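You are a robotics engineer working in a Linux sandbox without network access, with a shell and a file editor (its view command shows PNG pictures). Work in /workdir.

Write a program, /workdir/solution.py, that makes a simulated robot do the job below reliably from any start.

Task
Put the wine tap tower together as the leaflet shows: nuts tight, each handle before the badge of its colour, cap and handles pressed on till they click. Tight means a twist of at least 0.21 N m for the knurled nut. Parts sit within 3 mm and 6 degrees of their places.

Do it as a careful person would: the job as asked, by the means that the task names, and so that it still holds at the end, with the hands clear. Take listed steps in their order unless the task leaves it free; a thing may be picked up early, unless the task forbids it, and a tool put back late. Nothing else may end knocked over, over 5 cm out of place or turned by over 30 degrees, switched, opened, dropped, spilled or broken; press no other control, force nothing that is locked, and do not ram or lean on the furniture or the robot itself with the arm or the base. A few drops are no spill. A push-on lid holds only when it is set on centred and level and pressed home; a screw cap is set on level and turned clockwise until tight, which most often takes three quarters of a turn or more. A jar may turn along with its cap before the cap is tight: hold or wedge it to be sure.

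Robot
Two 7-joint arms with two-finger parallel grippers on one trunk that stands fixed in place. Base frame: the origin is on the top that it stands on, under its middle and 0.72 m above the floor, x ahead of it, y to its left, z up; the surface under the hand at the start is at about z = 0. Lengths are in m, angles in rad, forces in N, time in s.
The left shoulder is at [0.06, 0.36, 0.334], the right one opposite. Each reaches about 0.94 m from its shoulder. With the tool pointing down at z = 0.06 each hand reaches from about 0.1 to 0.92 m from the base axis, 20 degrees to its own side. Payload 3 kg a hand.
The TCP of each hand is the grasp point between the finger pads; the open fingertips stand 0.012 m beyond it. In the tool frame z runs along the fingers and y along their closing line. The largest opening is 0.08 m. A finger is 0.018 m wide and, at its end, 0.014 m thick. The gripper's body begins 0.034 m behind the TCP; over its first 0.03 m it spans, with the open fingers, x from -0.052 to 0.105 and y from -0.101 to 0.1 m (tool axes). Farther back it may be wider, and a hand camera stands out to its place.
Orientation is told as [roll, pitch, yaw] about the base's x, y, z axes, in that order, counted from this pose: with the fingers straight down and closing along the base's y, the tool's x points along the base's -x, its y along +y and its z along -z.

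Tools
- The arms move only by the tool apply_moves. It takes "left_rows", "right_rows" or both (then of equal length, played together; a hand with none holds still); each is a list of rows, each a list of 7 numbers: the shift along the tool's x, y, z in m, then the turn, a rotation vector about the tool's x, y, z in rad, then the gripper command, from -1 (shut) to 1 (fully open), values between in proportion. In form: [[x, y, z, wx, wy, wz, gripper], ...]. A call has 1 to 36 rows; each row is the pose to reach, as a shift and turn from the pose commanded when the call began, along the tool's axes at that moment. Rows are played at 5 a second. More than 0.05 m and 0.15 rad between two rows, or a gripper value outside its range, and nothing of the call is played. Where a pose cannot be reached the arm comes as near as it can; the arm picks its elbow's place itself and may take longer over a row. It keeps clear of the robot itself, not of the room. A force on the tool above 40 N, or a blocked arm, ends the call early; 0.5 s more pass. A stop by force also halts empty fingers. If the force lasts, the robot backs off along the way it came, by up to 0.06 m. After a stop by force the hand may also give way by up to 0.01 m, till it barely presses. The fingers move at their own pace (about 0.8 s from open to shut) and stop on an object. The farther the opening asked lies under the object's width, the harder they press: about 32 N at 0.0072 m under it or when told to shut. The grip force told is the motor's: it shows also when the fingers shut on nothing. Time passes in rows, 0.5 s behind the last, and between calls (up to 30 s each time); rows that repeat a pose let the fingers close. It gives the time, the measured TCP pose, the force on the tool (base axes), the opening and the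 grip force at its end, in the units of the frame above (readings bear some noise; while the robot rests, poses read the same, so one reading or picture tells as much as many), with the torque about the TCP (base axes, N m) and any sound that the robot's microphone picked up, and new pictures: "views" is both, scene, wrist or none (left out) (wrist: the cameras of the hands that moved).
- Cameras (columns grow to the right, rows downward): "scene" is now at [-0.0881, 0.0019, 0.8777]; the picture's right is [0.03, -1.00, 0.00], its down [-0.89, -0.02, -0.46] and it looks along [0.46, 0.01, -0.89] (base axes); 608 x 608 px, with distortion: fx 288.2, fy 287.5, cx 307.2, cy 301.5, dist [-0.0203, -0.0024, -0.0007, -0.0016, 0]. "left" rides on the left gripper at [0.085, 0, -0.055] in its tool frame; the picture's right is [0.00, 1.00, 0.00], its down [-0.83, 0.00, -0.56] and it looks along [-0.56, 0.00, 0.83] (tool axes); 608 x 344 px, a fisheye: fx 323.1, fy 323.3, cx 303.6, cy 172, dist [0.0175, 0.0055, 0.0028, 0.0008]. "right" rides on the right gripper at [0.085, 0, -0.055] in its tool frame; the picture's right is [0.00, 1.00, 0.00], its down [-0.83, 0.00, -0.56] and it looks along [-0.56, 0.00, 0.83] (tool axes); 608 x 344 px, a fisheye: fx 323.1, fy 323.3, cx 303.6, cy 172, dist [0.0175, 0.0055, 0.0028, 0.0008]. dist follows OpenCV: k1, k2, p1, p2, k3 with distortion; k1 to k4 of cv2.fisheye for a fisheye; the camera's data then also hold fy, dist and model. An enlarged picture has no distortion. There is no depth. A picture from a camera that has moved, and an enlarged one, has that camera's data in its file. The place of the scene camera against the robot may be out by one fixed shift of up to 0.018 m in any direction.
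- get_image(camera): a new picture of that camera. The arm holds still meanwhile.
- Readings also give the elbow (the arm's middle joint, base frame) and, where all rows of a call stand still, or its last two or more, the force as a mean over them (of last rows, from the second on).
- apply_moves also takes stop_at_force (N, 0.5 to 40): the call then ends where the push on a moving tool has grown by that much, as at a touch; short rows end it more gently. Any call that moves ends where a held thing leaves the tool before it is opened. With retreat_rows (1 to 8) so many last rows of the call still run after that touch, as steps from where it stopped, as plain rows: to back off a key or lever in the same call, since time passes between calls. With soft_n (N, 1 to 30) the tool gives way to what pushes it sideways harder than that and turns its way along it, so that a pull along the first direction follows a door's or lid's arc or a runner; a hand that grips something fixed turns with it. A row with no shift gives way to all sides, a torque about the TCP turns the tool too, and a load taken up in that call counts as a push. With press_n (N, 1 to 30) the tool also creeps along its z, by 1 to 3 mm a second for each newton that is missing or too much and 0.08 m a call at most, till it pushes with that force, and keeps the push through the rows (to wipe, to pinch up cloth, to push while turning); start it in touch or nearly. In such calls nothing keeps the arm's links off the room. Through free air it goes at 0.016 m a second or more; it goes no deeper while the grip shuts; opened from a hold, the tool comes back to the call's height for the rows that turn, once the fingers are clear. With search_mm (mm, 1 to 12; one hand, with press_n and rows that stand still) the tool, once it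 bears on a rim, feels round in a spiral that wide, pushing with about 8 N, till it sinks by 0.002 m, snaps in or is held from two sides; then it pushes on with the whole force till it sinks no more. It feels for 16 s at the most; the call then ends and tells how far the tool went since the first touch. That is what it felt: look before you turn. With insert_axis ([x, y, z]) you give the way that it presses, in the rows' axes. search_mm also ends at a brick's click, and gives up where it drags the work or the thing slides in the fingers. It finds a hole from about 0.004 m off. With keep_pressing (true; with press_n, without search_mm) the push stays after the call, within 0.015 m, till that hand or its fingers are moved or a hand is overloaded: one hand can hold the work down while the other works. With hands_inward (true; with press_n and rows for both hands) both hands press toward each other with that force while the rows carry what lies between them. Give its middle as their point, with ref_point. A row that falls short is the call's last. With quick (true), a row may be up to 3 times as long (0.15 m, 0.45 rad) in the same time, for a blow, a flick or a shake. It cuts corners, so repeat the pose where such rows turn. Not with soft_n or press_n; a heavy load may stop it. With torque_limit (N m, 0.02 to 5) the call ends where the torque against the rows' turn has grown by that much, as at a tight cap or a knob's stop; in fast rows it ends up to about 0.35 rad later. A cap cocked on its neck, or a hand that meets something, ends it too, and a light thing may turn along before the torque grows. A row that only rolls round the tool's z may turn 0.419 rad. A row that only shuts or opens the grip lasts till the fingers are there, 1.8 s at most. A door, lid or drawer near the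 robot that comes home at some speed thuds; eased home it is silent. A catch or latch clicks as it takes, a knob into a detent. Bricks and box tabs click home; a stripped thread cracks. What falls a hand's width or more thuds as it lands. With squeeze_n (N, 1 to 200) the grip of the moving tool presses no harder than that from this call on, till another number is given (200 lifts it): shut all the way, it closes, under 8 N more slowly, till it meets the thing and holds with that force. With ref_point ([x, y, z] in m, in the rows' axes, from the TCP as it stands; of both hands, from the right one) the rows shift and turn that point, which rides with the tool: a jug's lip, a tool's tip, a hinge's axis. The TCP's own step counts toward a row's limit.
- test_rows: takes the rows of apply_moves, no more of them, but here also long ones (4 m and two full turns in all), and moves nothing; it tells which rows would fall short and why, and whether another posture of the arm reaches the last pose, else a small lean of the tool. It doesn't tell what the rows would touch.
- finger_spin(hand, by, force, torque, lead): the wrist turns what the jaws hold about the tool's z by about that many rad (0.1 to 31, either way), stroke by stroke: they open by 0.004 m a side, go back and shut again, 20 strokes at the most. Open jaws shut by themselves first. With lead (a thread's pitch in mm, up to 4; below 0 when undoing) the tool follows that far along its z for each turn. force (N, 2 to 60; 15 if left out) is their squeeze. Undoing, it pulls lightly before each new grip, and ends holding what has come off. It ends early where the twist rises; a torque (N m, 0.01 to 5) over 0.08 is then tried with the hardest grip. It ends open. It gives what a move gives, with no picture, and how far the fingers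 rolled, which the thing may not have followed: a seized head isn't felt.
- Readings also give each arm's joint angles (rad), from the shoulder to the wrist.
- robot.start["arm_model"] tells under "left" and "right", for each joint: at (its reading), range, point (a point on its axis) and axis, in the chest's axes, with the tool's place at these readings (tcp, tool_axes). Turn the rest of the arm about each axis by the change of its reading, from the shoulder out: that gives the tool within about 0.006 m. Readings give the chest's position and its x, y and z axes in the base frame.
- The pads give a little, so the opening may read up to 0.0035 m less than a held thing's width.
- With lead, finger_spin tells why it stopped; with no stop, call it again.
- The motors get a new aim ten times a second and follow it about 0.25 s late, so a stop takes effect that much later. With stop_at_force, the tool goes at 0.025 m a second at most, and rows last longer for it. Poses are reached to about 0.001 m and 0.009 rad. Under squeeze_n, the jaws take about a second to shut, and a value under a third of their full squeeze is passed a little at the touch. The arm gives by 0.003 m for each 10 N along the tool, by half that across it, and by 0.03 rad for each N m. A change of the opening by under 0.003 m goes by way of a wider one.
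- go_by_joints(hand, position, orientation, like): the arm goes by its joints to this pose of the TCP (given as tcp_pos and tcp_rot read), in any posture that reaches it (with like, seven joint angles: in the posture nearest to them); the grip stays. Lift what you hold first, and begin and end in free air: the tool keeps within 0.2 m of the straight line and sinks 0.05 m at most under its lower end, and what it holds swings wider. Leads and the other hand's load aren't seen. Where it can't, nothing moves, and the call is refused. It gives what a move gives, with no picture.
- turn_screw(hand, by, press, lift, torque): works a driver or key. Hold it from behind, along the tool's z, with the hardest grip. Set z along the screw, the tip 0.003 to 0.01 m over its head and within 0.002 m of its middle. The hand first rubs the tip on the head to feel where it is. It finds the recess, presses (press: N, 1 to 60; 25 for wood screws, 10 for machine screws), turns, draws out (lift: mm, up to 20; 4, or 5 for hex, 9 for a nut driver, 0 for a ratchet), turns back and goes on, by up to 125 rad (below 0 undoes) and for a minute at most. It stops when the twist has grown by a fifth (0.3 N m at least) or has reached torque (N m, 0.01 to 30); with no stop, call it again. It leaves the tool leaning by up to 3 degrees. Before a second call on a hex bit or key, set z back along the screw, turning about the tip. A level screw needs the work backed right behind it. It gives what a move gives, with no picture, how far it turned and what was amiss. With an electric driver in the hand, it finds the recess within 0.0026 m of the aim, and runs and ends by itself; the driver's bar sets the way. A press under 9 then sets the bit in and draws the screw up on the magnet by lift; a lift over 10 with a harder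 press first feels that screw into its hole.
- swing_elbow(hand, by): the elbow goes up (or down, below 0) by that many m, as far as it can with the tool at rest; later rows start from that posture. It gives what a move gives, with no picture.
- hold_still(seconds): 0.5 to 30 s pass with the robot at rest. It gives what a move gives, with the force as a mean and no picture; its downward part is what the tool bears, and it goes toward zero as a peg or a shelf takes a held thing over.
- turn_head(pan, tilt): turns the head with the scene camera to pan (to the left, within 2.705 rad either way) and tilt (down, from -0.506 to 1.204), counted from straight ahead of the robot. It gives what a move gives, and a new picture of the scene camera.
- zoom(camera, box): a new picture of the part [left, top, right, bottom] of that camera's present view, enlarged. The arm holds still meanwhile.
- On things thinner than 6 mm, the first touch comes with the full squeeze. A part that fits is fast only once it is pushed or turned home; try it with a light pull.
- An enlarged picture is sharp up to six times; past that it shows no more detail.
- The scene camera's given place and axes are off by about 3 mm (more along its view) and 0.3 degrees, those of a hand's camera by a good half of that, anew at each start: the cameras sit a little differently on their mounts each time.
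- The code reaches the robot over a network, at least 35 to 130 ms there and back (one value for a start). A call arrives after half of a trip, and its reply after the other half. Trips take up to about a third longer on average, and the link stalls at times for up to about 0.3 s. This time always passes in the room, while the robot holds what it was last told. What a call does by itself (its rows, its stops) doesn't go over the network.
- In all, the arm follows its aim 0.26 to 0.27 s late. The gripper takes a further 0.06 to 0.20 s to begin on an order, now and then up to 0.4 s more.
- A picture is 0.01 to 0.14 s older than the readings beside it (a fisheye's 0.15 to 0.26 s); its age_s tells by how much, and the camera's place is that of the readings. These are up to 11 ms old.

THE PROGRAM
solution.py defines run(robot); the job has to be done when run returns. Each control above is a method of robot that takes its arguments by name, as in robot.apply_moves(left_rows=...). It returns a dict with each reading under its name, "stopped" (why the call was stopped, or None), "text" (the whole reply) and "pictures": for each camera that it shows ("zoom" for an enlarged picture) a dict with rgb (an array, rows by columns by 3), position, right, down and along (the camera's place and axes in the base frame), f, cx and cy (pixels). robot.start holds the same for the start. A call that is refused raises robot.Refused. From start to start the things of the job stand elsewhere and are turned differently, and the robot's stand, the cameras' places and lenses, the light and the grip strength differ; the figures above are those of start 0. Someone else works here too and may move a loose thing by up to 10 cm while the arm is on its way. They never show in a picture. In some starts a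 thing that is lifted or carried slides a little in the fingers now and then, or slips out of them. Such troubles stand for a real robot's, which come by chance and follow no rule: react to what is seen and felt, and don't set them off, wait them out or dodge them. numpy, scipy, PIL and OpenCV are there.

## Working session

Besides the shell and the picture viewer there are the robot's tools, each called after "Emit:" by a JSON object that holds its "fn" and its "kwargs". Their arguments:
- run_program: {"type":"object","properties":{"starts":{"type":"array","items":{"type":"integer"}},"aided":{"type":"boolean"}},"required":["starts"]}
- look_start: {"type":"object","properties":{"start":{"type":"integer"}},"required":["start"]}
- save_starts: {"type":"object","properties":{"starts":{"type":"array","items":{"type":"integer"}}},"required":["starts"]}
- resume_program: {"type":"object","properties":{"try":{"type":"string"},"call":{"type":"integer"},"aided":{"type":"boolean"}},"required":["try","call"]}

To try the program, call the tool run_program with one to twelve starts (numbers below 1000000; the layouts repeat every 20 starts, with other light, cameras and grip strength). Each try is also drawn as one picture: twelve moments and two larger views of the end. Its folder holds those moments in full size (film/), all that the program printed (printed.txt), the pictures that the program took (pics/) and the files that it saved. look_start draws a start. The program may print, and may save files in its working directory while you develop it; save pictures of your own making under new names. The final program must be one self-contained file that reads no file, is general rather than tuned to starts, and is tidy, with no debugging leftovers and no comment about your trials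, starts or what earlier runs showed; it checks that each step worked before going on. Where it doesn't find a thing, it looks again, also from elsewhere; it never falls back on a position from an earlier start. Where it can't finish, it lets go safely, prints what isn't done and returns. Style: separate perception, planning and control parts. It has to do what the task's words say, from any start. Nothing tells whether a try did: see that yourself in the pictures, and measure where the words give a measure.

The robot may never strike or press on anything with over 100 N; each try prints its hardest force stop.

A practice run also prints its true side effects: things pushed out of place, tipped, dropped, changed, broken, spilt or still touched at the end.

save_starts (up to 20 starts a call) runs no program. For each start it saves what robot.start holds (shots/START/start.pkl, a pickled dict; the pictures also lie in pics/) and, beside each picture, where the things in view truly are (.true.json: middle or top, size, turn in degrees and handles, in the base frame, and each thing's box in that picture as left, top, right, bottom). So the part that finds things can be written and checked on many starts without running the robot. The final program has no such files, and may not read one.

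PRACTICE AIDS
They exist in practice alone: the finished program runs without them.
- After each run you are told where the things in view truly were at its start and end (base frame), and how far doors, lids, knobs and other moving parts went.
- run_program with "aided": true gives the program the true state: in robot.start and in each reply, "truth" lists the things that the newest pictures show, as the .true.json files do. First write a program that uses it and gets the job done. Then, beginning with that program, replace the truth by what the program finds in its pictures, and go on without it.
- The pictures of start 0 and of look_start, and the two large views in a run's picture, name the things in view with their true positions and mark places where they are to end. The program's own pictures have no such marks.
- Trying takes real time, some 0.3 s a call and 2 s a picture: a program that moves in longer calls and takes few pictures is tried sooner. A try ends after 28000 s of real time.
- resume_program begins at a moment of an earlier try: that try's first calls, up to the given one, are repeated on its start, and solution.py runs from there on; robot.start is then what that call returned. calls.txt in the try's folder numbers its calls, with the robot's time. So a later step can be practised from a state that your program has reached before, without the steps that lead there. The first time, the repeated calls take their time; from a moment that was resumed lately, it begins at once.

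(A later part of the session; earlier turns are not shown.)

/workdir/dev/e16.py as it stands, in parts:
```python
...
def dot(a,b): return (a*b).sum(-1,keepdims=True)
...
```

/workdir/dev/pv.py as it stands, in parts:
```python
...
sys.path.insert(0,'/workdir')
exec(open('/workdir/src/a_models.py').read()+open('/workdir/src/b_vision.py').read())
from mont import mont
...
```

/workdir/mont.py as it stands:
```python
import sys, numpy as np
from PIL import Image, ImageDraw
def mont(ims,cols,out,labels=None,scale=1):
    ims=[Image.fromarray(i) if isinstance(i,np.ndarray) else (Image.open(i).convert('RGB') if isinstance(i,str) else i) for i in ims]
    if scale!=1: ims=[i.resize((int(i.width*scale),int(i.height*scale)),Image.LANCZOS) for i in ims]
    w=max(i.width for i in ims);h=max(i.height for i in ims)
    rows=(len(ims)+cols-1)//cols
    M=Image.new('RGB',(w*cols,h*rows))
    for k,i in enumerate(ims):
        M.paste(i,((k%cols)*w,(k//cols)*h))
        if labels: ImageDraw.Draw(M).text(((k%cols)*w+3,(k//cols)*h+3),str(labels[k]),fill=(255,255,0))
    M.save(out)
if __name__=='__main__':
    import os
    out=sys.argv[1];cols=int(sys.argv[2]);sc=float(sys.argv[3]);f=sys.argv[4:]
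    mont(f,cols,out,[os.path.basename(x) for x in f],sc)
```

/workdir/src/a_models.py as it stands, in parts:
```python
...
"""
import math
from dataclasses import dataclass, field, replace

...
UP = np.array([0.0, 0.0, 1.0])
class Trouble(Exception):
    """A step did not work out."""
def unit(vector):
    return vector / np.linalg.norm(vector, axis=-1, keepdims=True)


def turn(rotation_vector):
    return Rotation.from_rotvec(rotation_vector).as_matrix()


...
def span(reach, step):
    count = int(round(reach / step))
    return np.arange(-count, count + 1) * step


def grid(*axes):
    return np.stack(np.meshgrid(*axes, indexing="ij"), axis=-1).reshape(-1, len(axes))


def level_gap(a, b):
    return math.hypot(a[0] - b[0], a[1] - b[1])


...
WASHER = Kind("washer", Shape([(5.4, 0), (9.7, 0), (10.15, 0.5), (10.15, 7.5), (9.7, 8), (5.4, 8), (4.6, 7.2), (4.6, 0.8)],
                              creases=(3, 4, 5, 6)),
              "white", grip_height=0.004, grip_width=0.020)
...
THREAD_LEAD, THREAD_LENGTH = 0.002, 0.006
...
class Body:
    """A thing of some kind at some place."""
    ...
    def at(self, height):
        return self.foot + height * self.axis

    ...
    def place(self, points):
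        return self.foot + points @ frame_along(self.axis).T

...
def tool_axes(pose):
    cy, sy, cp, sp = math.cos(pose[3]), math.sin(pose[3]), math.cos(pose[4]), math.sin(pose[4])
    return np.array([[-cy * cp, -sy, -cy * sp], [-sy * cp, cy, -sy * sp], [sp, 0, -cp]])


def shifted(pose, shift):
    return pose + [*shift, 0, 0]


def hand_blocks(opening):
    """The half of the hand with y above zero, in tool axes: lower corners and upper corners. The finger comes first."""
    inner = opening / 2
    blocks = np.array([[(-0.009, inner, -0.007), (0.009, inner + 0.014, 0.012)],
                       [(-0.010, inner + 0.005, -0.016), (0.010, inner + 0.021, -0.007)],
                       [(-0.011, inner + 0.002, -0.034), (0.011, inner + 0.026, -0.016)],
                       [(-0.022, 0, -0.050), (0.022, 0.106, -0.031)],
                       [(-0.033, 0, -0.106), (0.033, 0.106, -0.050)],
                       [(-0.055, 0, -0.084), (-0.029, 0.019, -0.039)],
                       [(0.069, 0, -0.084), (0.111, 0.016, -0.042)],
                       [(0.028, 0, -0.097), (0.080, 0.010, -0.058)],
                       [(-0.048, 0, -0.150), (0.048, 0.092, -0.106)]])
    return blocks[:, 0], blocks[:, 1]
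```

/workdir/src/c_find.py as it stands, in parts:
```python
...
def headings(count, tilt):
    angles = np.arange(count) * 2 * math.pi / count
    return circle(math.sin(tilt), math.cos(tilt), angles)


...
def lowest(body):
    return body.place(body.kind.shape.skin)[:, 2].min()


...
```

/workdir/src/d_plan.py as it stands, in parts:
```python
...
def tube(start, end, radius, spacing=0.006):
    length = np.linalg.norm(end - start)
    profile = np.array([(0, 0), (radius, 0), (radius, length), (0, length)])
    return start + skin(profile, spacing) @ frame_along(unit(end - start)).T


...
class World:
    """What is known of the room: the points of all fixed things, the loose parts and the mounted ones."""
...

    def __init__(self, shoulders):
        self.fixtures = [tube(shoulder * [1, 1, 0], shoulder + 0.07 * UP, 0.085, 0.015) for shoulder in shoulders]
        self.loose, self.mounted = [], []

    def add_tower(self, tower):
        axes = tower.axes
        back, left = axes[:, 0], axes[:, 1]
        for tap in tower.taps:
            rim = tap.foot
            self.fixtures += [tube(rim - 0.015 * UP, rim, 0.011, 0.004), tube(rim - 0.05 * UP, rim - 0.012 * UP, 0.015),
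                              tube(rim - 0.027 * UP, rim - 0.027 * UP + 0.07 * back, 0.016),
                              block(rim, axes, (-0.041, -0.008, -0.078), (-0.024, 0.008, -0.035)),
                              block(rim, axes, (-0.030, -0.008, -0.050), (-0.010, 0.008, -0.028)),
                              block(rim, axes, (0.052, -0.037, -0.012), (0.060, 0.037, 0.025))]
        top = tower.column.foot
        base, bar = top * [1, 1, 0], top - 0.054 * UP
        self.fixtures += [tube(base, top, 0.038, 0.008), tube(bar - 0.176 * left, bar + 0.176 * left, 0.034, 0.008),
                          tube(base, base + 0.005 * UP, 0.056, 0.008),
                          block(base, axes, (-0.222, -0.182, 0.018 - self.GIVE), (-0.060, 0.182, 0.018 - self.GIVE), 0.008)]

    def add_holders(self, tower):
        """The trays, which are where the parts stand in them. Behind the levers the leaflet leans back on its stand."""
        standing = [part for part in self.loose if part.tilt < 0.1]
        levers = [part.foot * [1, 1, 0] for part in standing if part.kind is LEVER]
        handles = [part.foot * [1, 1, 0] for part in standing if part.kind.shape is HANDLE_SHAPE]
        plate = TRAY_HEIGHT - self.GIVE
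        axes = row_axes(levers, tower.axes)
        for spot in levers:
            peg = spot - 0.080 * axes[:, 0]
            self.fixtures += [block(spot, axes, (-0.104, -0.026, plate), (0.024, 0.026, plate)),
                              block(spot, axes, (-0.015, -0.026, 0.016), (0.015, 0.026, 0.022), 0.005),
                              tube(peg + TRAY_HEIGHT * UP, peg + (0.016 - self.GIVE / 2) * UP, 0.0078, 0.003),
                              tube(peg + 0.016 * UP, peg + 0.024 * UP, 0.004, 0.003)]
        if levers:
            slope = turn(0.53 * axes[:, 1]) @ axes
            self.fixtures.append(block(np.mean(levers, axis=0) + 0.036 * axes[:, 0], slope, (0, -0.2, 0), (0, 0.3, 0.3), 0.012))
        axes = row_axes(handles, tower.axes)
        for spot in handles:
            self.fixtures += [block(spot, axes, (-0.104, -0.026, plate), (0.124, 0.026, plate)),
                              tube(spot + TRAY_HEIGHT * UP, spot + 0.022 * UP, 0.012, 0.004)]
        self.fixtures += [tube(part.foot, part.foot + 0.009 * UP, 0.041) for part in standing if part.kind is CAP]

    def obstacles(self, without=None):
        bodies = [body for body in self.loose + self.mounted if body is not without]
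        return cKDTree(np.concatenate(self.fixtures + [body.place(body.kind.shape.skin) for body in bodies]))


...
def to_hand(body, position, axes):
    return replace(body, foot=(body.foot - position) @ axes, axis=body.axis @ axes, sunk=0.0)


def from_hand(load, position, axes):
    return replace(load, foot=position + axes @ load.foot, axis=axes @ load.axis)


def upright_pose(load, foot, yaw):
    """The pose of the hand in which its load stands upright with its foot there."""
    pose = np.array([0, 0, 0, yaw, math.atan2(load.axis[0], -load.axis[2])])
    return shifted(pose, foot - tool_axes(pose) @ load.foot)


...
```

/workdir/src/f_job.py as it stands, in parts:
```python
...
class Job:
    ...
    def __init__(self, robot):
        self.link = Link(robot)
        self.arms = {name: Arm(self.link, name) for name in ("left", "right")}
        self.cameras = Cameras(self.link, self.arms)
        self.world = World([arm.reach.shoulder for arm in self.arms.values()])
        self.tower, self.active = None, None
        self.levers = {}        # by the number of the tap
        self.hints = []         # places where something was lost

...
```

```bash
cd /workdir; grep -vE "^\s*$" runs/026_start5/printed.txt | grep -B7 -A8 "sits badly" | cut -c1-200 | head -40; echo; grep -vE "^\s*$" runs/026_start13/printed.txt | grep -B4 -A12 "slipped" | cut -c1-200 | head -30
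```

```text
[ 314  539.1]    test: right hand would fall short: row 3, 4, 5, 6 (row 3: the arm would meet the other arm; short by 0.11 m and 0.0 rad; another posture of the arm reaches the last pose) 9 [ 0.333 -0
[ 315  539.1]    test: right hand would fall short: row 3, 4, 5, 6 (row 3: the arm would meet the other arm; short by 0.11 m and 0.0 rad; another posture of the arm reaches the last pose) 9 [ 0.333 -0
[ 316  539.1]    test: right hand would fall short: row 3, 4, 5, 6, 7 (row 3: the arm would meet the other arm; short by 0.147 m and 0.0 rad; another posture of the arm reaches the last pose) 9 [ 0.33
[ 317  539.1]    test: right hand would fall short: row 3, 4, 5, 6, 7 (row 3: the arm would meet the other arm; short by 0.147 m and 0.0 rad; another posture of the arm reaches the last pose) 9 [ 0.33
[ 318  539.1] choose right lever [ 0.343  0.292  0.058 -0.6   -0.3  ] cost 1.69 yaw -0.60 8.1s [ 0.2 -0.4 -0.4  1.5 -0.2  2.  -0.2]
[ 325  557.4]   again lever [343.4, 291.8, 37.7] tilt 0.0 sc 0.88 | err [-0.6, -0.2, -0.3] ttilt 0 moved [-0.6, 0.2, -0.1]
[ 339  577.0]   inhand lever [334.1, -82.0, 261.5] tilt 0.3 sc 0.36 | err [0.1, 0.0, 0.5] ttilt 0 d [0.1, 0.1, 0.2]
  the lever sits badly in the fingers
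[ 347  592.6]   feel True tcp [343.7, 291.4, 57.9] foot [343.9, 291.1, 8.3] F [0.4, -0.1, -0.3] w 0.0077
  the lever is not in its place
[ 361  613.9] survey [344.0, 291.5, 8.3] 9.0s
[ 361  613.9]       washer [307.8, 336.4, 13.6] tilt 12.1 sc 1.08 | err [0.8, -0.6, 1.6] ttilt 0
[ 361  613.9]       washer [266.3, 328.9, 15.5] tilt 25.2 sc 1.06 | err [0.3, -0.1, -0.5] ttilt 28
[ 361  613.9]       washer [299.1, 406.9, 11.0] tilt 0.0 sc 1.03 | err [1.1, -0.1, -1.0] ttilt 0
[ 378  662.5] survey [348.8, 282.9, 37.5] 8.5s
[ 378  662.5]       washer [307.8, 335.9, 13.9] tilt 0.0 sc 1.07 | err [0.8, -1.1, 1.9] ttilt 0

[ 116  180.4]   mounted cap [433.7, 49.9, 241.9] tilt 0.2 sc 0.84 d [0.2, -0.3, -0.1]
done: the cap
[ 117  180.4] choose right lever [0.344 0.344 0.059 0.    0.1  ] cost 0.47 yaw 0.00 5.7s [0.5 0.1 0.3 2.  0.1 1.2 0.7]
[ 122  193.3]   again lever [343.1, 343.9, 37.7] tilt 0.0 sc 0.90 | err [-0.9, -0.1, -0.3] ttilt 0 moved [-0.4, -0.3, -1.3]
  the lever slipped out of the fingers
  the lever is not in its place
[ 132  208.8]    > stopped in row 1 (right hand): the held thing left the tool; the commanded pose is now the measured one
  the right arm did not get through: stopped in row 1 (right hand): the held thing left the tool; the commanded pose is now the measured one
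[ 136  219.6] choose left lever [0.343 0.396 0.058 0.    0.1  ] cost 0.70 yaw 0.00 4.2s [-0.  -0.4 -0.2  1.6 -0.1  2.  -0.3]
[ 141  228.8]   again lever [343.6, 396.1, 37.3] tilt 0.0 sc 0.90 | err [-0.4, 0.1, -0.7] ttilt 0 moved [1.1, 0.1, -0.1]
[ 154  244.7]   inhand lever [333.5, 183.0, 263.4] tilt 0.2 sc 0.65 | err [-0.5, 0.0, 0.4] ttilt 0 d [0.1, -0.0, 0.1]
[ 158  250.4]   feel True tcp [334.2, 181.1, 251.1] foot [333.7, 181.2, 201.1] F [0.4, 0.1, -1.1] w 0.0079
[ 159  262.5]   press 4 {'search_mm': 3} foot [335.2, 181.0, 182.0] F [0.2, 1.0, 0.0]
[ 163  266.4]   mounted lever [332.9, 181.6, 211.4] tilt 0.2 sc 0.88 | err [-1.1, -0.4, -0.6] ttilt 0 d [-0.8, -0.5, -0.1]
done: the lever of tap 1
[ 164  266.4] choose left washer [0.265 0.343 0.034 0.    0.5  ] cost 0.83 yaw 0.00 3.3s [ 0.3 -0.6  0.2  2.7  0.2  1.1  0.4]
[ 169  276.2]   again washer [263.3, 344.3, 20.9] tilt 0.0 sc 0.92 | err [-0.7, 0.3, 0.9] ttilt 0 moved [-0.3, 1.2, -1.2]
```

```bash
cd /workdir/runs/026_start5; ls | grep -E "^d0(3[3-9]|4)"; python3 ../../mont.py /tmp/o.png 3 0.7 d0339_inhand.jpg d0361_survey.jpg d0378_survey.jpg $(ls d04*_survey.jpg | head -2) $(ls d04*_again.jpg | head -1)
```

```text
d0339_inhand.jpg
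d0361_survey.jpg
d0378_survey.jpg
d0386_survey.jpg
d0395_survey.jpg
d0406_survey.jpg
d0415_survey.jpg
d0425_again.jpg
```

View /tmp/o.png

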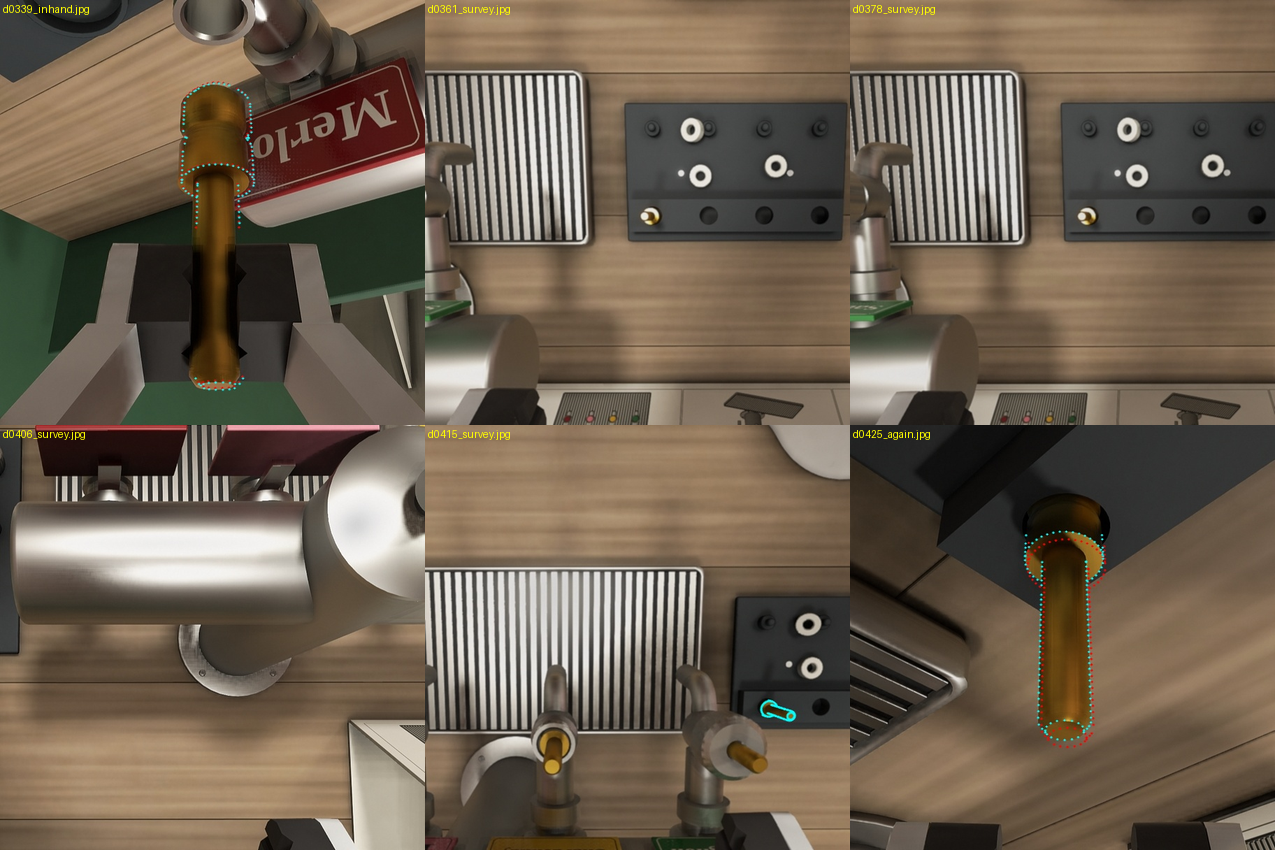

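```bash
cd /workdir; cp -r src /tmp/src_026; python3 - <<'E'
import re
p='src/a_models.py'; s=open(p).read()
s=s.replace("import math\n","import heapq\nimport math\n",1)
s=s.replace('''def turn(rotation_vector):''','''def dot(a, b):
    return (a * b).sum(axis=-1, keepdims=True)


def swung(vector, axis, angle):
    """A vector turned about an axis that stands square to it."""
    return np.cos(angle) * vector + np.sin(angle) * np.cross(axis, vector)


def wrapped(angle):
    return (angle + math.pi) % (2 * math.pi) - math.pi


def turn(rotation_vector):''',1)
s=s.replace('''def hand_blocks(opening):''','''def offset(pose, origin):
    """What has to be added to the origin to give the pose, the shorter way round."""
    return np.concatenate([pose[:3] - origin[:3], wrapped(pose[3:] - origin[3:])])


def hand_blocks(opening):''',1)
open(p,'w').write(s)

p='src/d_plan.py'; s=open(p).read()
head=s[:s.index('def upright_pose')]
head=head.replace('''    def __init__(self, shoulders):
        self.fixtures = [tube(shoulder * [1, 1, 0], shoulder + 0.07 * UP, 0.085, 0.015) for shoulder in shoulders]
        self.loose, self.mounted = [], []
''','''    def __init__(self, shoulders, head):
        self.robot = [tube(shoulder * [1, 1, 0], shoulder + 0.07 * UP, 0.085, 0.015) for shoulder in shoulders]
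        self.robot.append(tube(np.zeros(3), head + 0.08 * UP, 0.06, 0.02))
        self.tower, self.holders, self.loose, self.mounted = [], [], [], []
''')
head=head.replace('''    def add_tower(self, tower):
        axes = tower.axes
        back, left = axes[:, 0], axes[:, 1]
''','''    def set_tower(self, tower):
        axes, self.tower = tower.axes, []
        back, left = axes[:, 0], axes[:, 1]
''')
a,b=head.index('def set_tower'),head.index('def add_holders')
c=head.index('def obstacles')
def ren(t,new):
    out=[];d=len('self.fixtures')-len(new);cont=False
    for l in t.split('\n'):
        if 'self.fixtures' in l: l=l.replace('self.fixtures',new); cont=l.rstrip().endswith(',')
        elif cont: cont=l.rstrip().endswith(','); l=l[d:]
        out.append(l)
    return '\n'.join(out)
head=head[:a]+ren(head[a:b],'self.tower')+ren(head[b:c],'self.holders')+head[c:].replace('self.fixtures +','self.robot + self.tower + self.holders +')
tail='''def placing_pose(load, foot, yaw, axis=UP):
    """The pose of the hand in which its load has its foot there and lies along that axis."""
    lean = math.atan2(load.axis[0], -load.axis[2])
    pose = np.array([0, 0, 0, yaw, lean + math.atan2(axis[0] * math.cos(yaw) + axis[1] * math.sin(yaw), axis[2])])
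    return shifted(pose, foot - tool_axes(pose) @ load.foot)


def between(start, end, step, angle=0.13):
    """Poses from start (left out) to end, no farther apart than that."""
    change = offset(end, start)
    count = max(1, math.ceil(np.linalg.norm(change[:3]) / step), math.ceil(np.linalg.norm(change[3:]) / angle))
    return list(np.linspace(start, start + change, count + 1)[1:])


AMPLE = 0.04            # more room than this is not measured
BENCH = 0.605           # the arms keep within this of the robot's middle, as a wall may stand beside the bench
YAWS = span(3.0, 0.2)
CORNERS = grid([0, 1], [0, 1], [0, 1])[:, None]


def hand_room(position, axes, opening, obstacles, load=None):
    """The least distance of the hand and its load from the obstacles, the table and the sides of the bench."""
    low, high = hand_blocks(opening)
    corners = low + CORNERS * (high - low)
    corners = position + np.concatenate([corners, corners * [1, -1, 1]]) @ axes.T
    gap = min(AMPLE, corners[..., 2].min() + World.GIVE, BENCH - np.abs(corners[..., 1]).max())
    local = (obstacles.data - position) @ axes
    local = local[(np.abs(local[:, 1]) < 0.146) & (np.abs(local[:, 0] - 0.02) < 0.13) & (np.abs(local[:, 2] + 0.035) < 0.155)]
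    if not len(local):
        return gap
    if load is not None:
        heights = (local - load.middle) @ load.axis
        radii = np.linalg.norm(local - load.middle - heights[:, None] * load.axis, axis=1)
        gap = min(gap, np.hypot(np.maximum(np.abs(heights) - load.kind.shape.height / 2, 0),
                                np.maximum(radii - load.kind.shape.radius, 0)).min())
    local[:, 1] = np.abs(local[:, 1])
    outside = np.maximum(np.maximum(low[:, None] - local, local - high[:, None]), 0)
    return min(gap, math.sqrt(np.einsum("bnk,bnk->bn", outside, outside).min()))


def room_at(poses, opening, obstacles):
    return min(hand_room(pose[:3], tool_axes(pose), opening, obstacles) for pose in poses)


@dataclass(eq=False)
class Stance:
    """A pose of the hand with the joint angles in which the arm takes it, and how ill they suit the arm."""
    pose: np.ndarray
    joints: np.ndarray
    strain: float = 0.0


class Reach:
    """The build of one arm. Each joint turns the axis of the joint before it into that of the joint after it."""

    UPPER_ARM, FOREARM, ELBOW, WRIST, HAND = 0.316, 0.384, 0.0825, 0.088, 0.207
    SWINGS = span(1.2, 0.075)       # of the wrist round the hand's axis, from the side that faces the shoulder
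    RADII = np.array([0.062, 0.062, 0.063, 0.06, 0.05, 0.047, 0.06, 0.056, 0.054, 0.05, 0.05])

    def __init__(self, model, chest):
        self.shoulder = np.array(model["point"][1]) + chest
        self.limits = np.array(model["range"])
        self.mirror = math.copysign(1, model["axis"][0][2])
        self.senses = np.where(np.arange(7) % 2, 1, self.mirror)

    def postures(self, pose):
        """The joint angles for a pose, one row for each swing; not numbers where there are none."""
        _, across, along = tool_axes(pose).T
        end = pose[:3] - self.HAND * along
        wrist = swung(unit(np.cross(along, self.shoulder - end)), along, self.SWINGS[:, None])
        aside = np.cross(wrist, along)
        back = self.shoulder - end - self.WRIST * aside
        stretch, back = np.sqrt(dot(back, back)), unit(back)

        def splay(bone, other):
            """The angle between a bone and the line from shoulder to wrist."""
            cosine = (stretch ** 2 + bone ** 2 - other ** 2) / (2 * stretch * math.hypot(bone, self.ELBOW))
            return np.arccos(cosine) + math.atan2(self.ELBOW, bone)

        with np.errstate(invalid="ignore"):
            up, out = -dot(back, along), dot(back, aside)
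            bend = np.arctan2(out, up) - np.arccos(np.cos(splay(self.FOREARM, self.UPPER_ARM)) / np.hypot(up, out))
            forearm = swung(along, wrist, -bend)
            elbow = unit(np.cross(forearm, back))
            upper_arm = swung(-back, elbow, -splay(self.UPPER_ARM, self.FOREARM))
        shoulder = unit(np.cross(UP, upper_arm) + 1e-6 * elbow)
        shoulder *= np.sign(dot(shoulder, elbow))
        axes = np.stack(np.broadcast_arrays([0, 1, 0], UP, shoulder, upper_arm, elbow, forearm, wrist, along, across), axis=1)
        before, own, after = axes[:, :-2], axes[:, 1:-1], axes[:, 2:]
        angles = np.arctan2(dot(np.cross(before, after), own), dot(before, after))[..., 0] * self.senses
        middle = self.limits.mean(axis=1)
        return middle + wrapped(angles - middle)

    def build(self, joints):
        """For each row of joint angles: the tool's place, its axes, and the middles of balls that cover the arm."""
        axes = [np.array([0.0, 1.0, 0.0]), UP]
        for angle in (joints * self.senses).T:
            axes.append(swung(axes[-2], axes[-1], angle[:, None]))
        upper_arm, elbow_axis, forearm, wrist_axis, along, across = axes[3:]
        elbow = self.shoulder + self.UPPER_ARM * upper_arm + self.ELBOW * np.cross(elbow_axis, upper_arm)
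        wrist = elbow + self.FOREARM * forearm - self.ELBOW * np.cross(elbow_axis, forearm)
        end = wrist - self.WRIST * np.cross(wrist_axis, along)
        bulge = self.mirror * wrist_axis
        balls = [elbow + 0.055 * elbow_axis, elbow - 0.055 * elbow_axis, wrist - 0.30 * forearm, wrist - 0.22 * forearm,
                 wrist - 0.16 * forearm + 0.06 * bulge, wrist - 0.08 * forearm + 0.08 * bulge, wrist + 0.07 * bulge, wrist,
                 end, end - 0.04 * along, end + 0.06 * along]
        return end + self.HAND * along, np.stack([np.cross(across, along), across, along], axis=-1), np.stack(balls, axis=1)

    def arm_room(self, balls, obstacles):
        gaps = np.minimum(balls[..., 2], BENCH - np.abs(balls[..., 1]))
        gaps = np.minimum(gaps, obstacles.query(balls, distance_upper_bound=AMPLE + self.RADII.max())[0])
        return np.minimum((gaps - self.RADII).min(axis=1), AMPLE)

    def slack(self, joints):
        return np.minimum(joints - self.limits[:, 0], self.limits[:, 1] - joints).min(axis=-1)

    def stances(self, poses, obstacles):
        """The stances for the first pose from which the arm can go on to the others, the easiest first."""
        postures = np.array([self.postures(pose) for pose in poses])
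        slack = self.slack(postures).min(axis=0)
        swings, postures, slack = self.SWINGS[slack > 0.04], postures[:, slack > 0.04], slack[slack > 0.04]
        if not len(swings):
            return []
        room = np.min([self.arm_room(self.build(joints)[2], obstacles) for joints in postures], axis=0)
        strains = (0.4 * np.abs(swings) + 0.15 * np.abs(postures[0, :, 2]) + 3 * np.maximum(0.16 - slack, 0)
                   + 25 * np.maximum(0.025 - room, 0))
        return [Stance(poses[0], postures[0, index], strains[index]) for index in np.argsort(strains) if room[index] > 0.005]

    def stance_like(self, pose, other):
        """The stance for a pose that differs least from the other one, or None."""
        postures = self.postures(pose)
        postures = postures[self.slack(postures) > 0.04]
        return Stance(pose, postures[np.linalg.norm(postures - other.joints, axis=1).argmin()]) if len(postures) else None


class Router:
    """Finds a way aside, up, across and down, on each leg of which all joints turn evenly."""

    LEAST_HEIGHT = 0.17     # of the hand on its way across: over any part that stands on the table
    ASIDE = [np.zeros(5)] + [np.array([*(distance * heading), 0, pitch]) for distance, pitch in ((0, 0.3), (0.035, 0), (0.07, 0), (0.07, 0.3))
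                             for heading in headings(8 if distance else 1, math.pi / 2)]

    def __init__(self, reach, opening, obstacles, load=None):
        self.reach, self.opening, self.obstacles, self.load = reach, opening, obstacles, load
        self.known, self.ends = {}, []

    def rooms(self, joints):
        """The tool's place and the room round arm, hand and load, for each row of joint angles in turn."""
        for angles, position, axes, balls in zip(joints, *self.reach.build(joints)):
            key = angles.round(4).tobytes()
            if key not in self.known:
                self.known[key] = min(self.reach.arm_room(balls[None], self.obstacles)[0],
                                      hand_room(position, axes, self.opening, self.obstacles, self.load))
            yield position, self.known[key]

    def free(self, start, end, margin):
        """Whether a leg keeps that margin; near the ends of the way it need only be no worse off than they are."""
        count = math.ceil(max(np.linalg.norm(end.pose[:3] - start.pose[:3]) / 0.012, np.abs(end.joints - start.joints).max() / 0.06))
        floor = min(start.pose[2], end.pose[2]) - 0.035
        for position, room in self.rooms(np.linspace(start.joints, end.joints, count + 1)[1:]):
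            near_ends = min(there - 0.0015 + 0.15 * np.linalg.norm(position - place) for place, there in self.ends)
            if position[2] < floor or room < min(margin, max(near_ends, 1e-4 if self.ends[0][1] > 0.001 else near_ends)):
                return False
        return True

    def climb(self, end, height, margin):
        if end.pose[2] >= height:
            return [end]
        for shift in self.ASIDE:
            way = [end]
            for pose in [end.pose + shift] * bool(shift.any()) + [shifted(end.pose + shift, (height - end.pose[2]) * UP)]:
                way.append(self.reach.stance_like(pose, way[-1]))
                if way[-1] is None or not self.free(*way[-2:], margin):
                    break
            else:
                return way
        return None

    def route(self, start, goal):
        """The stances that lead from start (left out) to goal, or None."""
        self.ends = list(self.rooms(np.array([start.joints, goal.joints])))
        if self.ends[1][1] <= 0:
            return None
        for margin in (0.02, 0.012, 0.006):
            for height in np.arange(np.clip(min(start.pose[2], goal.pose[2]), self.LEAST_HEIGHT, 0.45), 0.5, 0.04):
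                up = self.climb(start, height, margin)
                down = up and self.climb(goal, height, margin)
                if down and self.free(up[-1], down[-1], margin):
                    return up[1:] + down[::-1]
        return None


@dataclass
class Seat:
    """Where a part belongs: the place of its foot, the middle of the rim or tip that it meets first, and how deep it is hidden."""
    kind: Kind
    foot: np.ndarray
    mouth: np.ndarray
    sunk: float = 0.0

    @property
    def body(self):
        return Body(self.kind, self.foot, sunk=self.sunk)

    def way_in(self, load, yaw):
        """Poses of the hand with its load well over the mouth, close over it, just past it, and home."""
        feet = self.mouth + 0.028 * UP, self.mouth + 0.005 * UP, self.mouth - (self.kind.bore + 0.003) * UP, self.foot
        return [placing_pose(load, foot, yaw) for foot in feet]

    def holds(self, part):
        return part.foot[2] > self.foot[2] - 0.005 and level_gap(part.foot, self.foot) < 0.01


@dataclass
class Grasp:
    """How a hand takes a part: at that pose, coming from the one above it."""
    part: Body
    pose: np.ndarray
    above: np.ndarray
    cost: float
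    hand: str = ""

    @property
    def load(self):
        return to_hand(self.part, self.pose[:3], tool_axes(self.pose))

    def resembles(self, other):
        change = offset(self.pose, other.pose)
        return self.hand == other.hand and np.linalg.norm(change[:3]) < 0.015 and np.linalg.norm(change[3:] * [1, 2]) < 0.5


def opening_for(kind):
    return kind.grip_width + (0.007 if kind is WASHER else 0.011)


def grasp_pose(part, yaw, pitch):
    """The pads go round the part's grip, but their tips stay above what it rests on."""
    pose = np.array([*part.at(part.kind.grip_height), yaw, pitch])
    pose[:3] -= 0.002 * tool_axes(pose)[:, 2]
    tips = pose[2] - 0.012 * math.cos(pitch) - 0.009 * abs(math.sin(pitch))
    pose[2] += max(0.0, lowest(part) + 0.001 - tips)
    return pose


def grasps(part, obstacles):
    """The ways in which a hand has room to take the part."""
    opening, top = opening_for(part.kind), part.place(part.kind.shape.skin)[:, 2].max()
    heading = math.atan2(part.axis[1], part.axis[0])
    yaws = YAWS if part.tilt < 0.1 else wrapped(heading + (np.array([[0], [math.pi]]) + span(0.3, 0.1)).ravel())
    for yaw, pitch in grid(yaws, np.arange(-4, 8) / 10):
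        pose = grasp_pose(part, yaw, pitch)
        grasp = Grasp(part, pose, shifted(pose, max(0.036, top + 0.026 - pose[2]) * UP), 0.0)
        axis = grasp.load.axis
        lean, skew = math.atan2(axis[0], -axis[2]), abs(axis[1])
        if skew < 0.16 and abs(lean) < 1.25 and room_at([pose], opening, obstacles) > 0.0008:
            room = room_at([pose, *between(pose, grasp.above, 0.012)], opening, obstacles)
            grasp.cost = (abs(lean - 0.15) + 0.3 * abs(pitch) + 0.15 * abs(yaw) + 4 * skew + 250 * max(0.0, 0.004 - room)
                          + 40 * max(0.0, 0.010 - room))
            if room > 0.0008:
                yield grasp


def easiest_first(options, reaches, obstacles):
    """The grasps that their arms can reach, each with its stance. An arm's strain is only worked out where it may matter."""
    queue = [(option.cost, index, None) for index, option in enumerate(options)]
    heapq.heapify(queue)
    while queue:
        cost, index, stance = heapq.heappop(queue)
        option = options[index]
        if stance is not None:
            yield option, stance
        else:
            for stance in reaches[option.hand].stances([option.above, option.pose], obstacles)[:1]:
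                heapq.heappush(queue, (cost + stance.strain, index, stance))


def seat_stances(load, seat, reach, obstacles, near):
    """The stances over the seat from which the hand can put its load in and let go; the best first, and yaws near that one."""
    options = []
    for yaw in [near, *YAWS]:
        way = seat.way_in(load, yaw)
        room = room_at(way, opening_for(seat.kind), obstacles)
        for stance in reach.stances([way[0], way[-1]], obstacles)[:1] if room > 0.0008 else ():
            options.append((stance.strain + 0.1 * abs(wrapped(yaw - near)) + 0.1 * abs(yaw) + 100 * max(0.0, 0.008 - room), stance))
    return [stance for _, stance in sorted(options, key=lambda option: option[0])]


def stroke_range(place, opening, reach, obstacles):
    """The yaw from which the upright hand is free to turn clockwise farthest there, and how far."""
    postures = reach.postures(np.array([*place, 0.0, 0.0]))
    roll = postures[len(postures) // 2, 6]
    sweeps, run = [], []
    for angle in np.arange(reach.limits[6, 0] + 0.3, reach.limits[6, 1] - 0.3, 0.1)[::int(reach.mirror)]:
        yaw = wrapped(reach.mirror * (roll - angle))
        free = room_at([np.array([*place, yaw, 0.0])], opening, obstacles) > 0.004
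        run = [*run[-29:], yaw] if free else []
        if len(run) > 5:
            sweeps.append((len(run), -abs(run[len(run) // 2]), run[0]))
    if not sweeps:
        raise Trouble("there is no room to turn the nut")
    length, _, first = max(sweeps)
    return first, 0.1 * (length - 1)


def vantages(target, obstacles, mount):
    """Poses from which the hand's camera looks down on the target."""
    for distance, height in ((0.05, 0.41), (0.12, 0.41), (0.2, 0.38)):
        for heading in headings(8, math.pi / 2)[[2, 6, 0, 4, 1, 7, 3, 5]]:
            eye = target * [1, 1, 0] + distance * heading + height * UP
            pose = np.array([0, 0, 0, 0, 0.47 + math.atan2(eye[0] - target[0], height)])
            pose[:3] = eye - tool_axes(pose) @ mount
            sight = np.linspace(eye, target + 0.25 * (eye - target), 30)
            if room_at([pose], 0.08, obstacles) > 0.02 and obstacles.query(sight)[0].min() > 0.012:
                yield pose


'''
open(p,'w').write(head+tail)
E
cat > src/e_ctrl.py <<'E'
# ======================================================================================
# Control
# ======================================================================================

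class Dropped(Exception):
    """A part has left the fingers."""

    def __init__(self, part):
        super().__init__(f"the {part.kind.name} slipped out of the fingers")
        self.part = part


class Link:
    """Calls the robot, and keeps its latest readings and what it has heard."""

    def __init__(self, robot):
        self.robot, self.readings, self.sounds = robot, dict(robot.start), []

    def call(self, name, **arguments):
        try:
            reply = getattr(self.robot, name)(**arguments)
        except self.robot.Refused as refusal:
            raise Trouble(f"{name} was refused: {refusal}") from refusal
        self.readings.update(reply)
        self.sounds += [line for line in reply.get("text", "").splitlines() if line.startswith("heard")]
        return reply


class Arm:
    """One arm with its gripper. load is the part that it holds, in the tool's axes."""

    SHUT = 0.0
    DOWNWARD = np.diag([-1.0, 1.0, -1.0])       # the tool's axes from which the robot counts its turns

    def __init__(self, link, name):
        self.link, self.name = link, name
        start = link.robot.start
        self.reach = Reach(start["arm_model"][name], np.array(start["chest position"]))
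        self.rest = np.array([0.42, math.copysign(0.42, self.reach.shoulder[1]), 0.68, 0.0, 0.0])
        self.opening, self.load = self.width, None

    def reading(self, what):
        return self.link.readings[f"{self.name}_{what}"]

    @property
    def position(self):
        return np.array(self.reading("tcp_pos"))

    @property
    def axes(self):
        return Rotation.from_euler("xyz", self.reading("tcp_rot")).as_matrix() @ self.DOWNWARD

    @property
    def pose(self):
        axes = self.axes
        return np.array([*self.position, math.atan2(-axes[0, 1], axes[1, 1]), math.atan2(axes[2, 0], -axes[2, 2])])

    @property
    def stance(self):
        return Stance(self.pose, np.array(self.reading("joint angles")))

    @property
    def width(self):
        return self.reading("width")

    @property
    def carried(self):
        return from_hand(self.load, self.position, self.axes)

    def order(self, name, **arguments):
        """One call that moves this arm. Returns why it was stopped, if it was."""
        stopped = self.link.call(name, **arguments)["stopped"] or ""
        if "left the tool" in stopped:
            self.link.call("hold_still", seconds=1.5)
        if self.load is not None and self.width < self.load.kind.grip_width / 2:
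            lost, self.load = self.carried, None
            raise Dropped(lost)
        return stopped

    def go_by_joints(self, stance):
        angles = Rotation.from_matrix(tool_axes(stance.pose) @ self.DOWNWARD).as_euler("xyz")
        return self.order("go_by_joints", hand=self.name, position=stance.pose[:3].tolist(), orientation=angles.tolist(),
                          like=stance.joints.tolist())

    def travel(self, route):
        """Goes from stance to stance. If the arm meets something, it backs off to the last of them."""
        for stance in route:
            before = self.stance
            stopped = self.go_by_joints(stance)
            if "left the tool" in stopped:
                stopped = self.go_by_joints(stance)
            if stopped or np.linalg.norm(self.position - stance.pose[:3]) > 0.01:
                self.go_by_joints(before)
                raise Trouble(f"the {self.name} arm did not get through: {stopped or 'it fell short'}")

    def rows(self, poses):
        position, axes = self.position, self.axes
        turns = Rotation.from_matrix([axes.T @ tool_axes(pose) for pose in poses]).as_rotvec()
        return [[*((pose[:3] - position) @ axes).tolist(), *vector.tolist(), self.grip_command()] for pose, vector in zip(poses, turns)]

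    def grip_command(self):
        return float(np.clip(self.opening / 0.04 - 1, -1, 1))

    def play(self, rows, **options):
        return self.order("apply_moves", **{f"{self.name}_rows": rows}, views="none", **options)

    def hold(self, count=1, **options):
        return self.play([[0.0] * 6 + [self.grip_command()]] * count, **options)

    def set_fingers(self, opening, **options):
        if opening != self.opening or options:
            self.opening = opening
            self.hold(**options)

    def move(self, goal):
        """Goes a short, straight way through free air."""
        stopped = self.play(self.rows(between(self.pose, goal, 0.012)))
        if np.linalg.norm(self.position - goal[:3]) > 0.012:
            raise Trouble(f"the {self.name} hand did not get through: {stopped or 'it fell short'}")

    def settle(self, pose, tolerance=0.0005):
        """Comes to a nearby pose as exactly as the joints allow."""
        for _ in range(5):
            miss = offset(self.pose, pose)
            if math.hypot(*miss[:2]) < tolerance and abs(miss[2]) < 2 * tolerance and np.abs(miss[3:]).max() < 0.012:
                return
            self.move(pose)

    def feel(self, goals, step=0.003, force=3.0):
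        """Creeps through the poses until the tool meets something. Returns whether it did."""
        poses = [pose for a, b in zip([self.pose, *goals], goals) for pose in between(a, b, step)]
        return any(self.play(self.rows(poses[first:first + 36]), stop_at_force=force) for first in range(0, len(poses), 36))

    def press(self, force, **options):
        self.hold(4, press_n=force, insert_axis=(-UP @ self.axes).tolist(), **options)

    def can_reach(self, goal):
        reply = self.link.call("test_rows", **{f"{self.name}_rows": self.rows(between(self.pose, goal, 0.012))})
        return "would fall short" not in reply["text"]

    def roll(self, angle, step, **options):
        """Turns the upright tool clockwise, following a thread. Returns how far, and whether the twist stopped it."""
        halfway = self.pose[3] - angle / 2
        angles = np.linspace(0, angle, math.ceil(abs(angle) / step) + 1)[1:].tolist()
        stopped = self.play([[0.0, 0.0, THREAD_LEAD * turned / (2 * math.pi), 0.0, 0.0, turned, self.grip_command()] for turned in angles],
                            **options)
        return angle / 2 + wrapped(halfway - self.pose[3]), "torque" in stopped


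E
sed -n 15,62p src/d_plan.py; tail -c 300 src/c_find.py | cat -A | tail -4
```

```text
class World:
    """What is known of the room: the points of all fixed things, the loose parts and the mounted ones."""

    GIVE = 0.003        # flat supports count as this much lower, since the fingertips must come close to them

    def __init__(self, shoulders, head):
        self.robot = [tube(shoulder * [1, 1, 0], shoulder + 0.07 * UP, 0.085, 0.015) for shoulder in shoulders]
        self.robot.append(tube(np.zeros(3), head + 0.08 * UP, 0.06, 0.02))
        self.tower, self.holders, self.loose, self.mounted = [], [], [], []

    def set_tower(self, tower):
        axes, self.tower = tower.axes, []
        back, left = axes[:, 0], axes[:, 1]
        for tap in tower.taps:
            rim = tap.foot
            self.tower += [tube(rim - 0.015 * UP, rim, 0.011, 0.004), tube(rim - 0.05 * UP, rim - 0.012 * UP, 0.015),
                           tube(rim - 0.027 * UP, rim - 0.027 * UP + 0.07 * back, 0.016),
                           block(rim, axes, (-0.041, -0.008, -0.078), (-0.024, 0.008, -0.035)),
                           block(rim, axes, (-0.030, -0.008, -0.050), (-0.010, 0.008, -0.028)),
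                           block(rim, axes, (0.052, -0.037, -0.012), (0.060, 0.037, 0.025))]
        top = tower.column.foot
        base, bar = top * [1, 1, 0], top - 0.054 * UP
        self.tower += [tube(base, top, 0.038, 0.008), tube(bar - 0.176 * left, bar + 0.176 * left, 0.034, 0.008),
                       tube(base, base + 0.005 * UP, 0.056, 0.008),
                       block(base, axes, (-0.222, -0.182, 0.018 - self.GIVE), (-0.060, 0.182, 0.018 - self.GIVE), 0.008)]

    def add_holders(self, tower):
        """The trays, which are where the parts stand in them. Behind the levers the leaflet leans back on its stand."""
        standing = [part for part in self.loose if part.tilt < 0.1]
        levers = [part.foot * [1, 1, 0] for part in standing if part.kind is LEVER]
        handles = [part.foot * [1, 1, 0] for part in standing if part.kind.shape is HANDLE_SHAPE]
        plate = TRAY_HEIGHT - self.GIVE
        axes = row_axes(levers, tower.axes)
        for spot in levers:
            peg = spot - 0.080 * axes[:, 0]
            self.holders += [block(spot, axes, (-0.104, -0.026, plate), (0.024, 0.026, plate)),
                             block(spot, axes, (-0.015, -0.026, 0.016), (0.015, 0.026, 0.022), 0.005),
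                             tube(peg + TRAY_HEIGHT * UP, peg + (0.016 - self.GIVE / 2) * UP, 0.0078, 0.003),
                             tube(peg + 0.016 * UP, peg + 0.024 * UP, 0.004, 0.003)]
        if levers:
            slope = turn(0.53 * axes[:, 1]) @ axes
            self.holders.append(block(np.mean(levers, axis=0) + 0.036 * axes[:, 0], slope, (0, -0.2, 0), (0, 0.3, 0.3), 0.012))
        axes = row_axes(handles, tower.axes)
        for spot in handles:
            self.holders += [block(spot, axes, (-0.104, -0.026, plate), (0.124, 0.026, plate)),
                             tube(spot + TRAY_HEIGHT * UP, spot + 0.022 * UP, 0.012, 0.004)]
        self.holders += [tube(part.foot, part.foot + 0.009 * UP, 0.041) for part in standing if part.kind is CAP]
            screens.append(behind_fingers(position, axes, self.arms[name].width))$
        return View(self.link.call("zoom", camera=name, box=box)["pictures"]["zoom"], self.errors[name], screens)$
$
$
```

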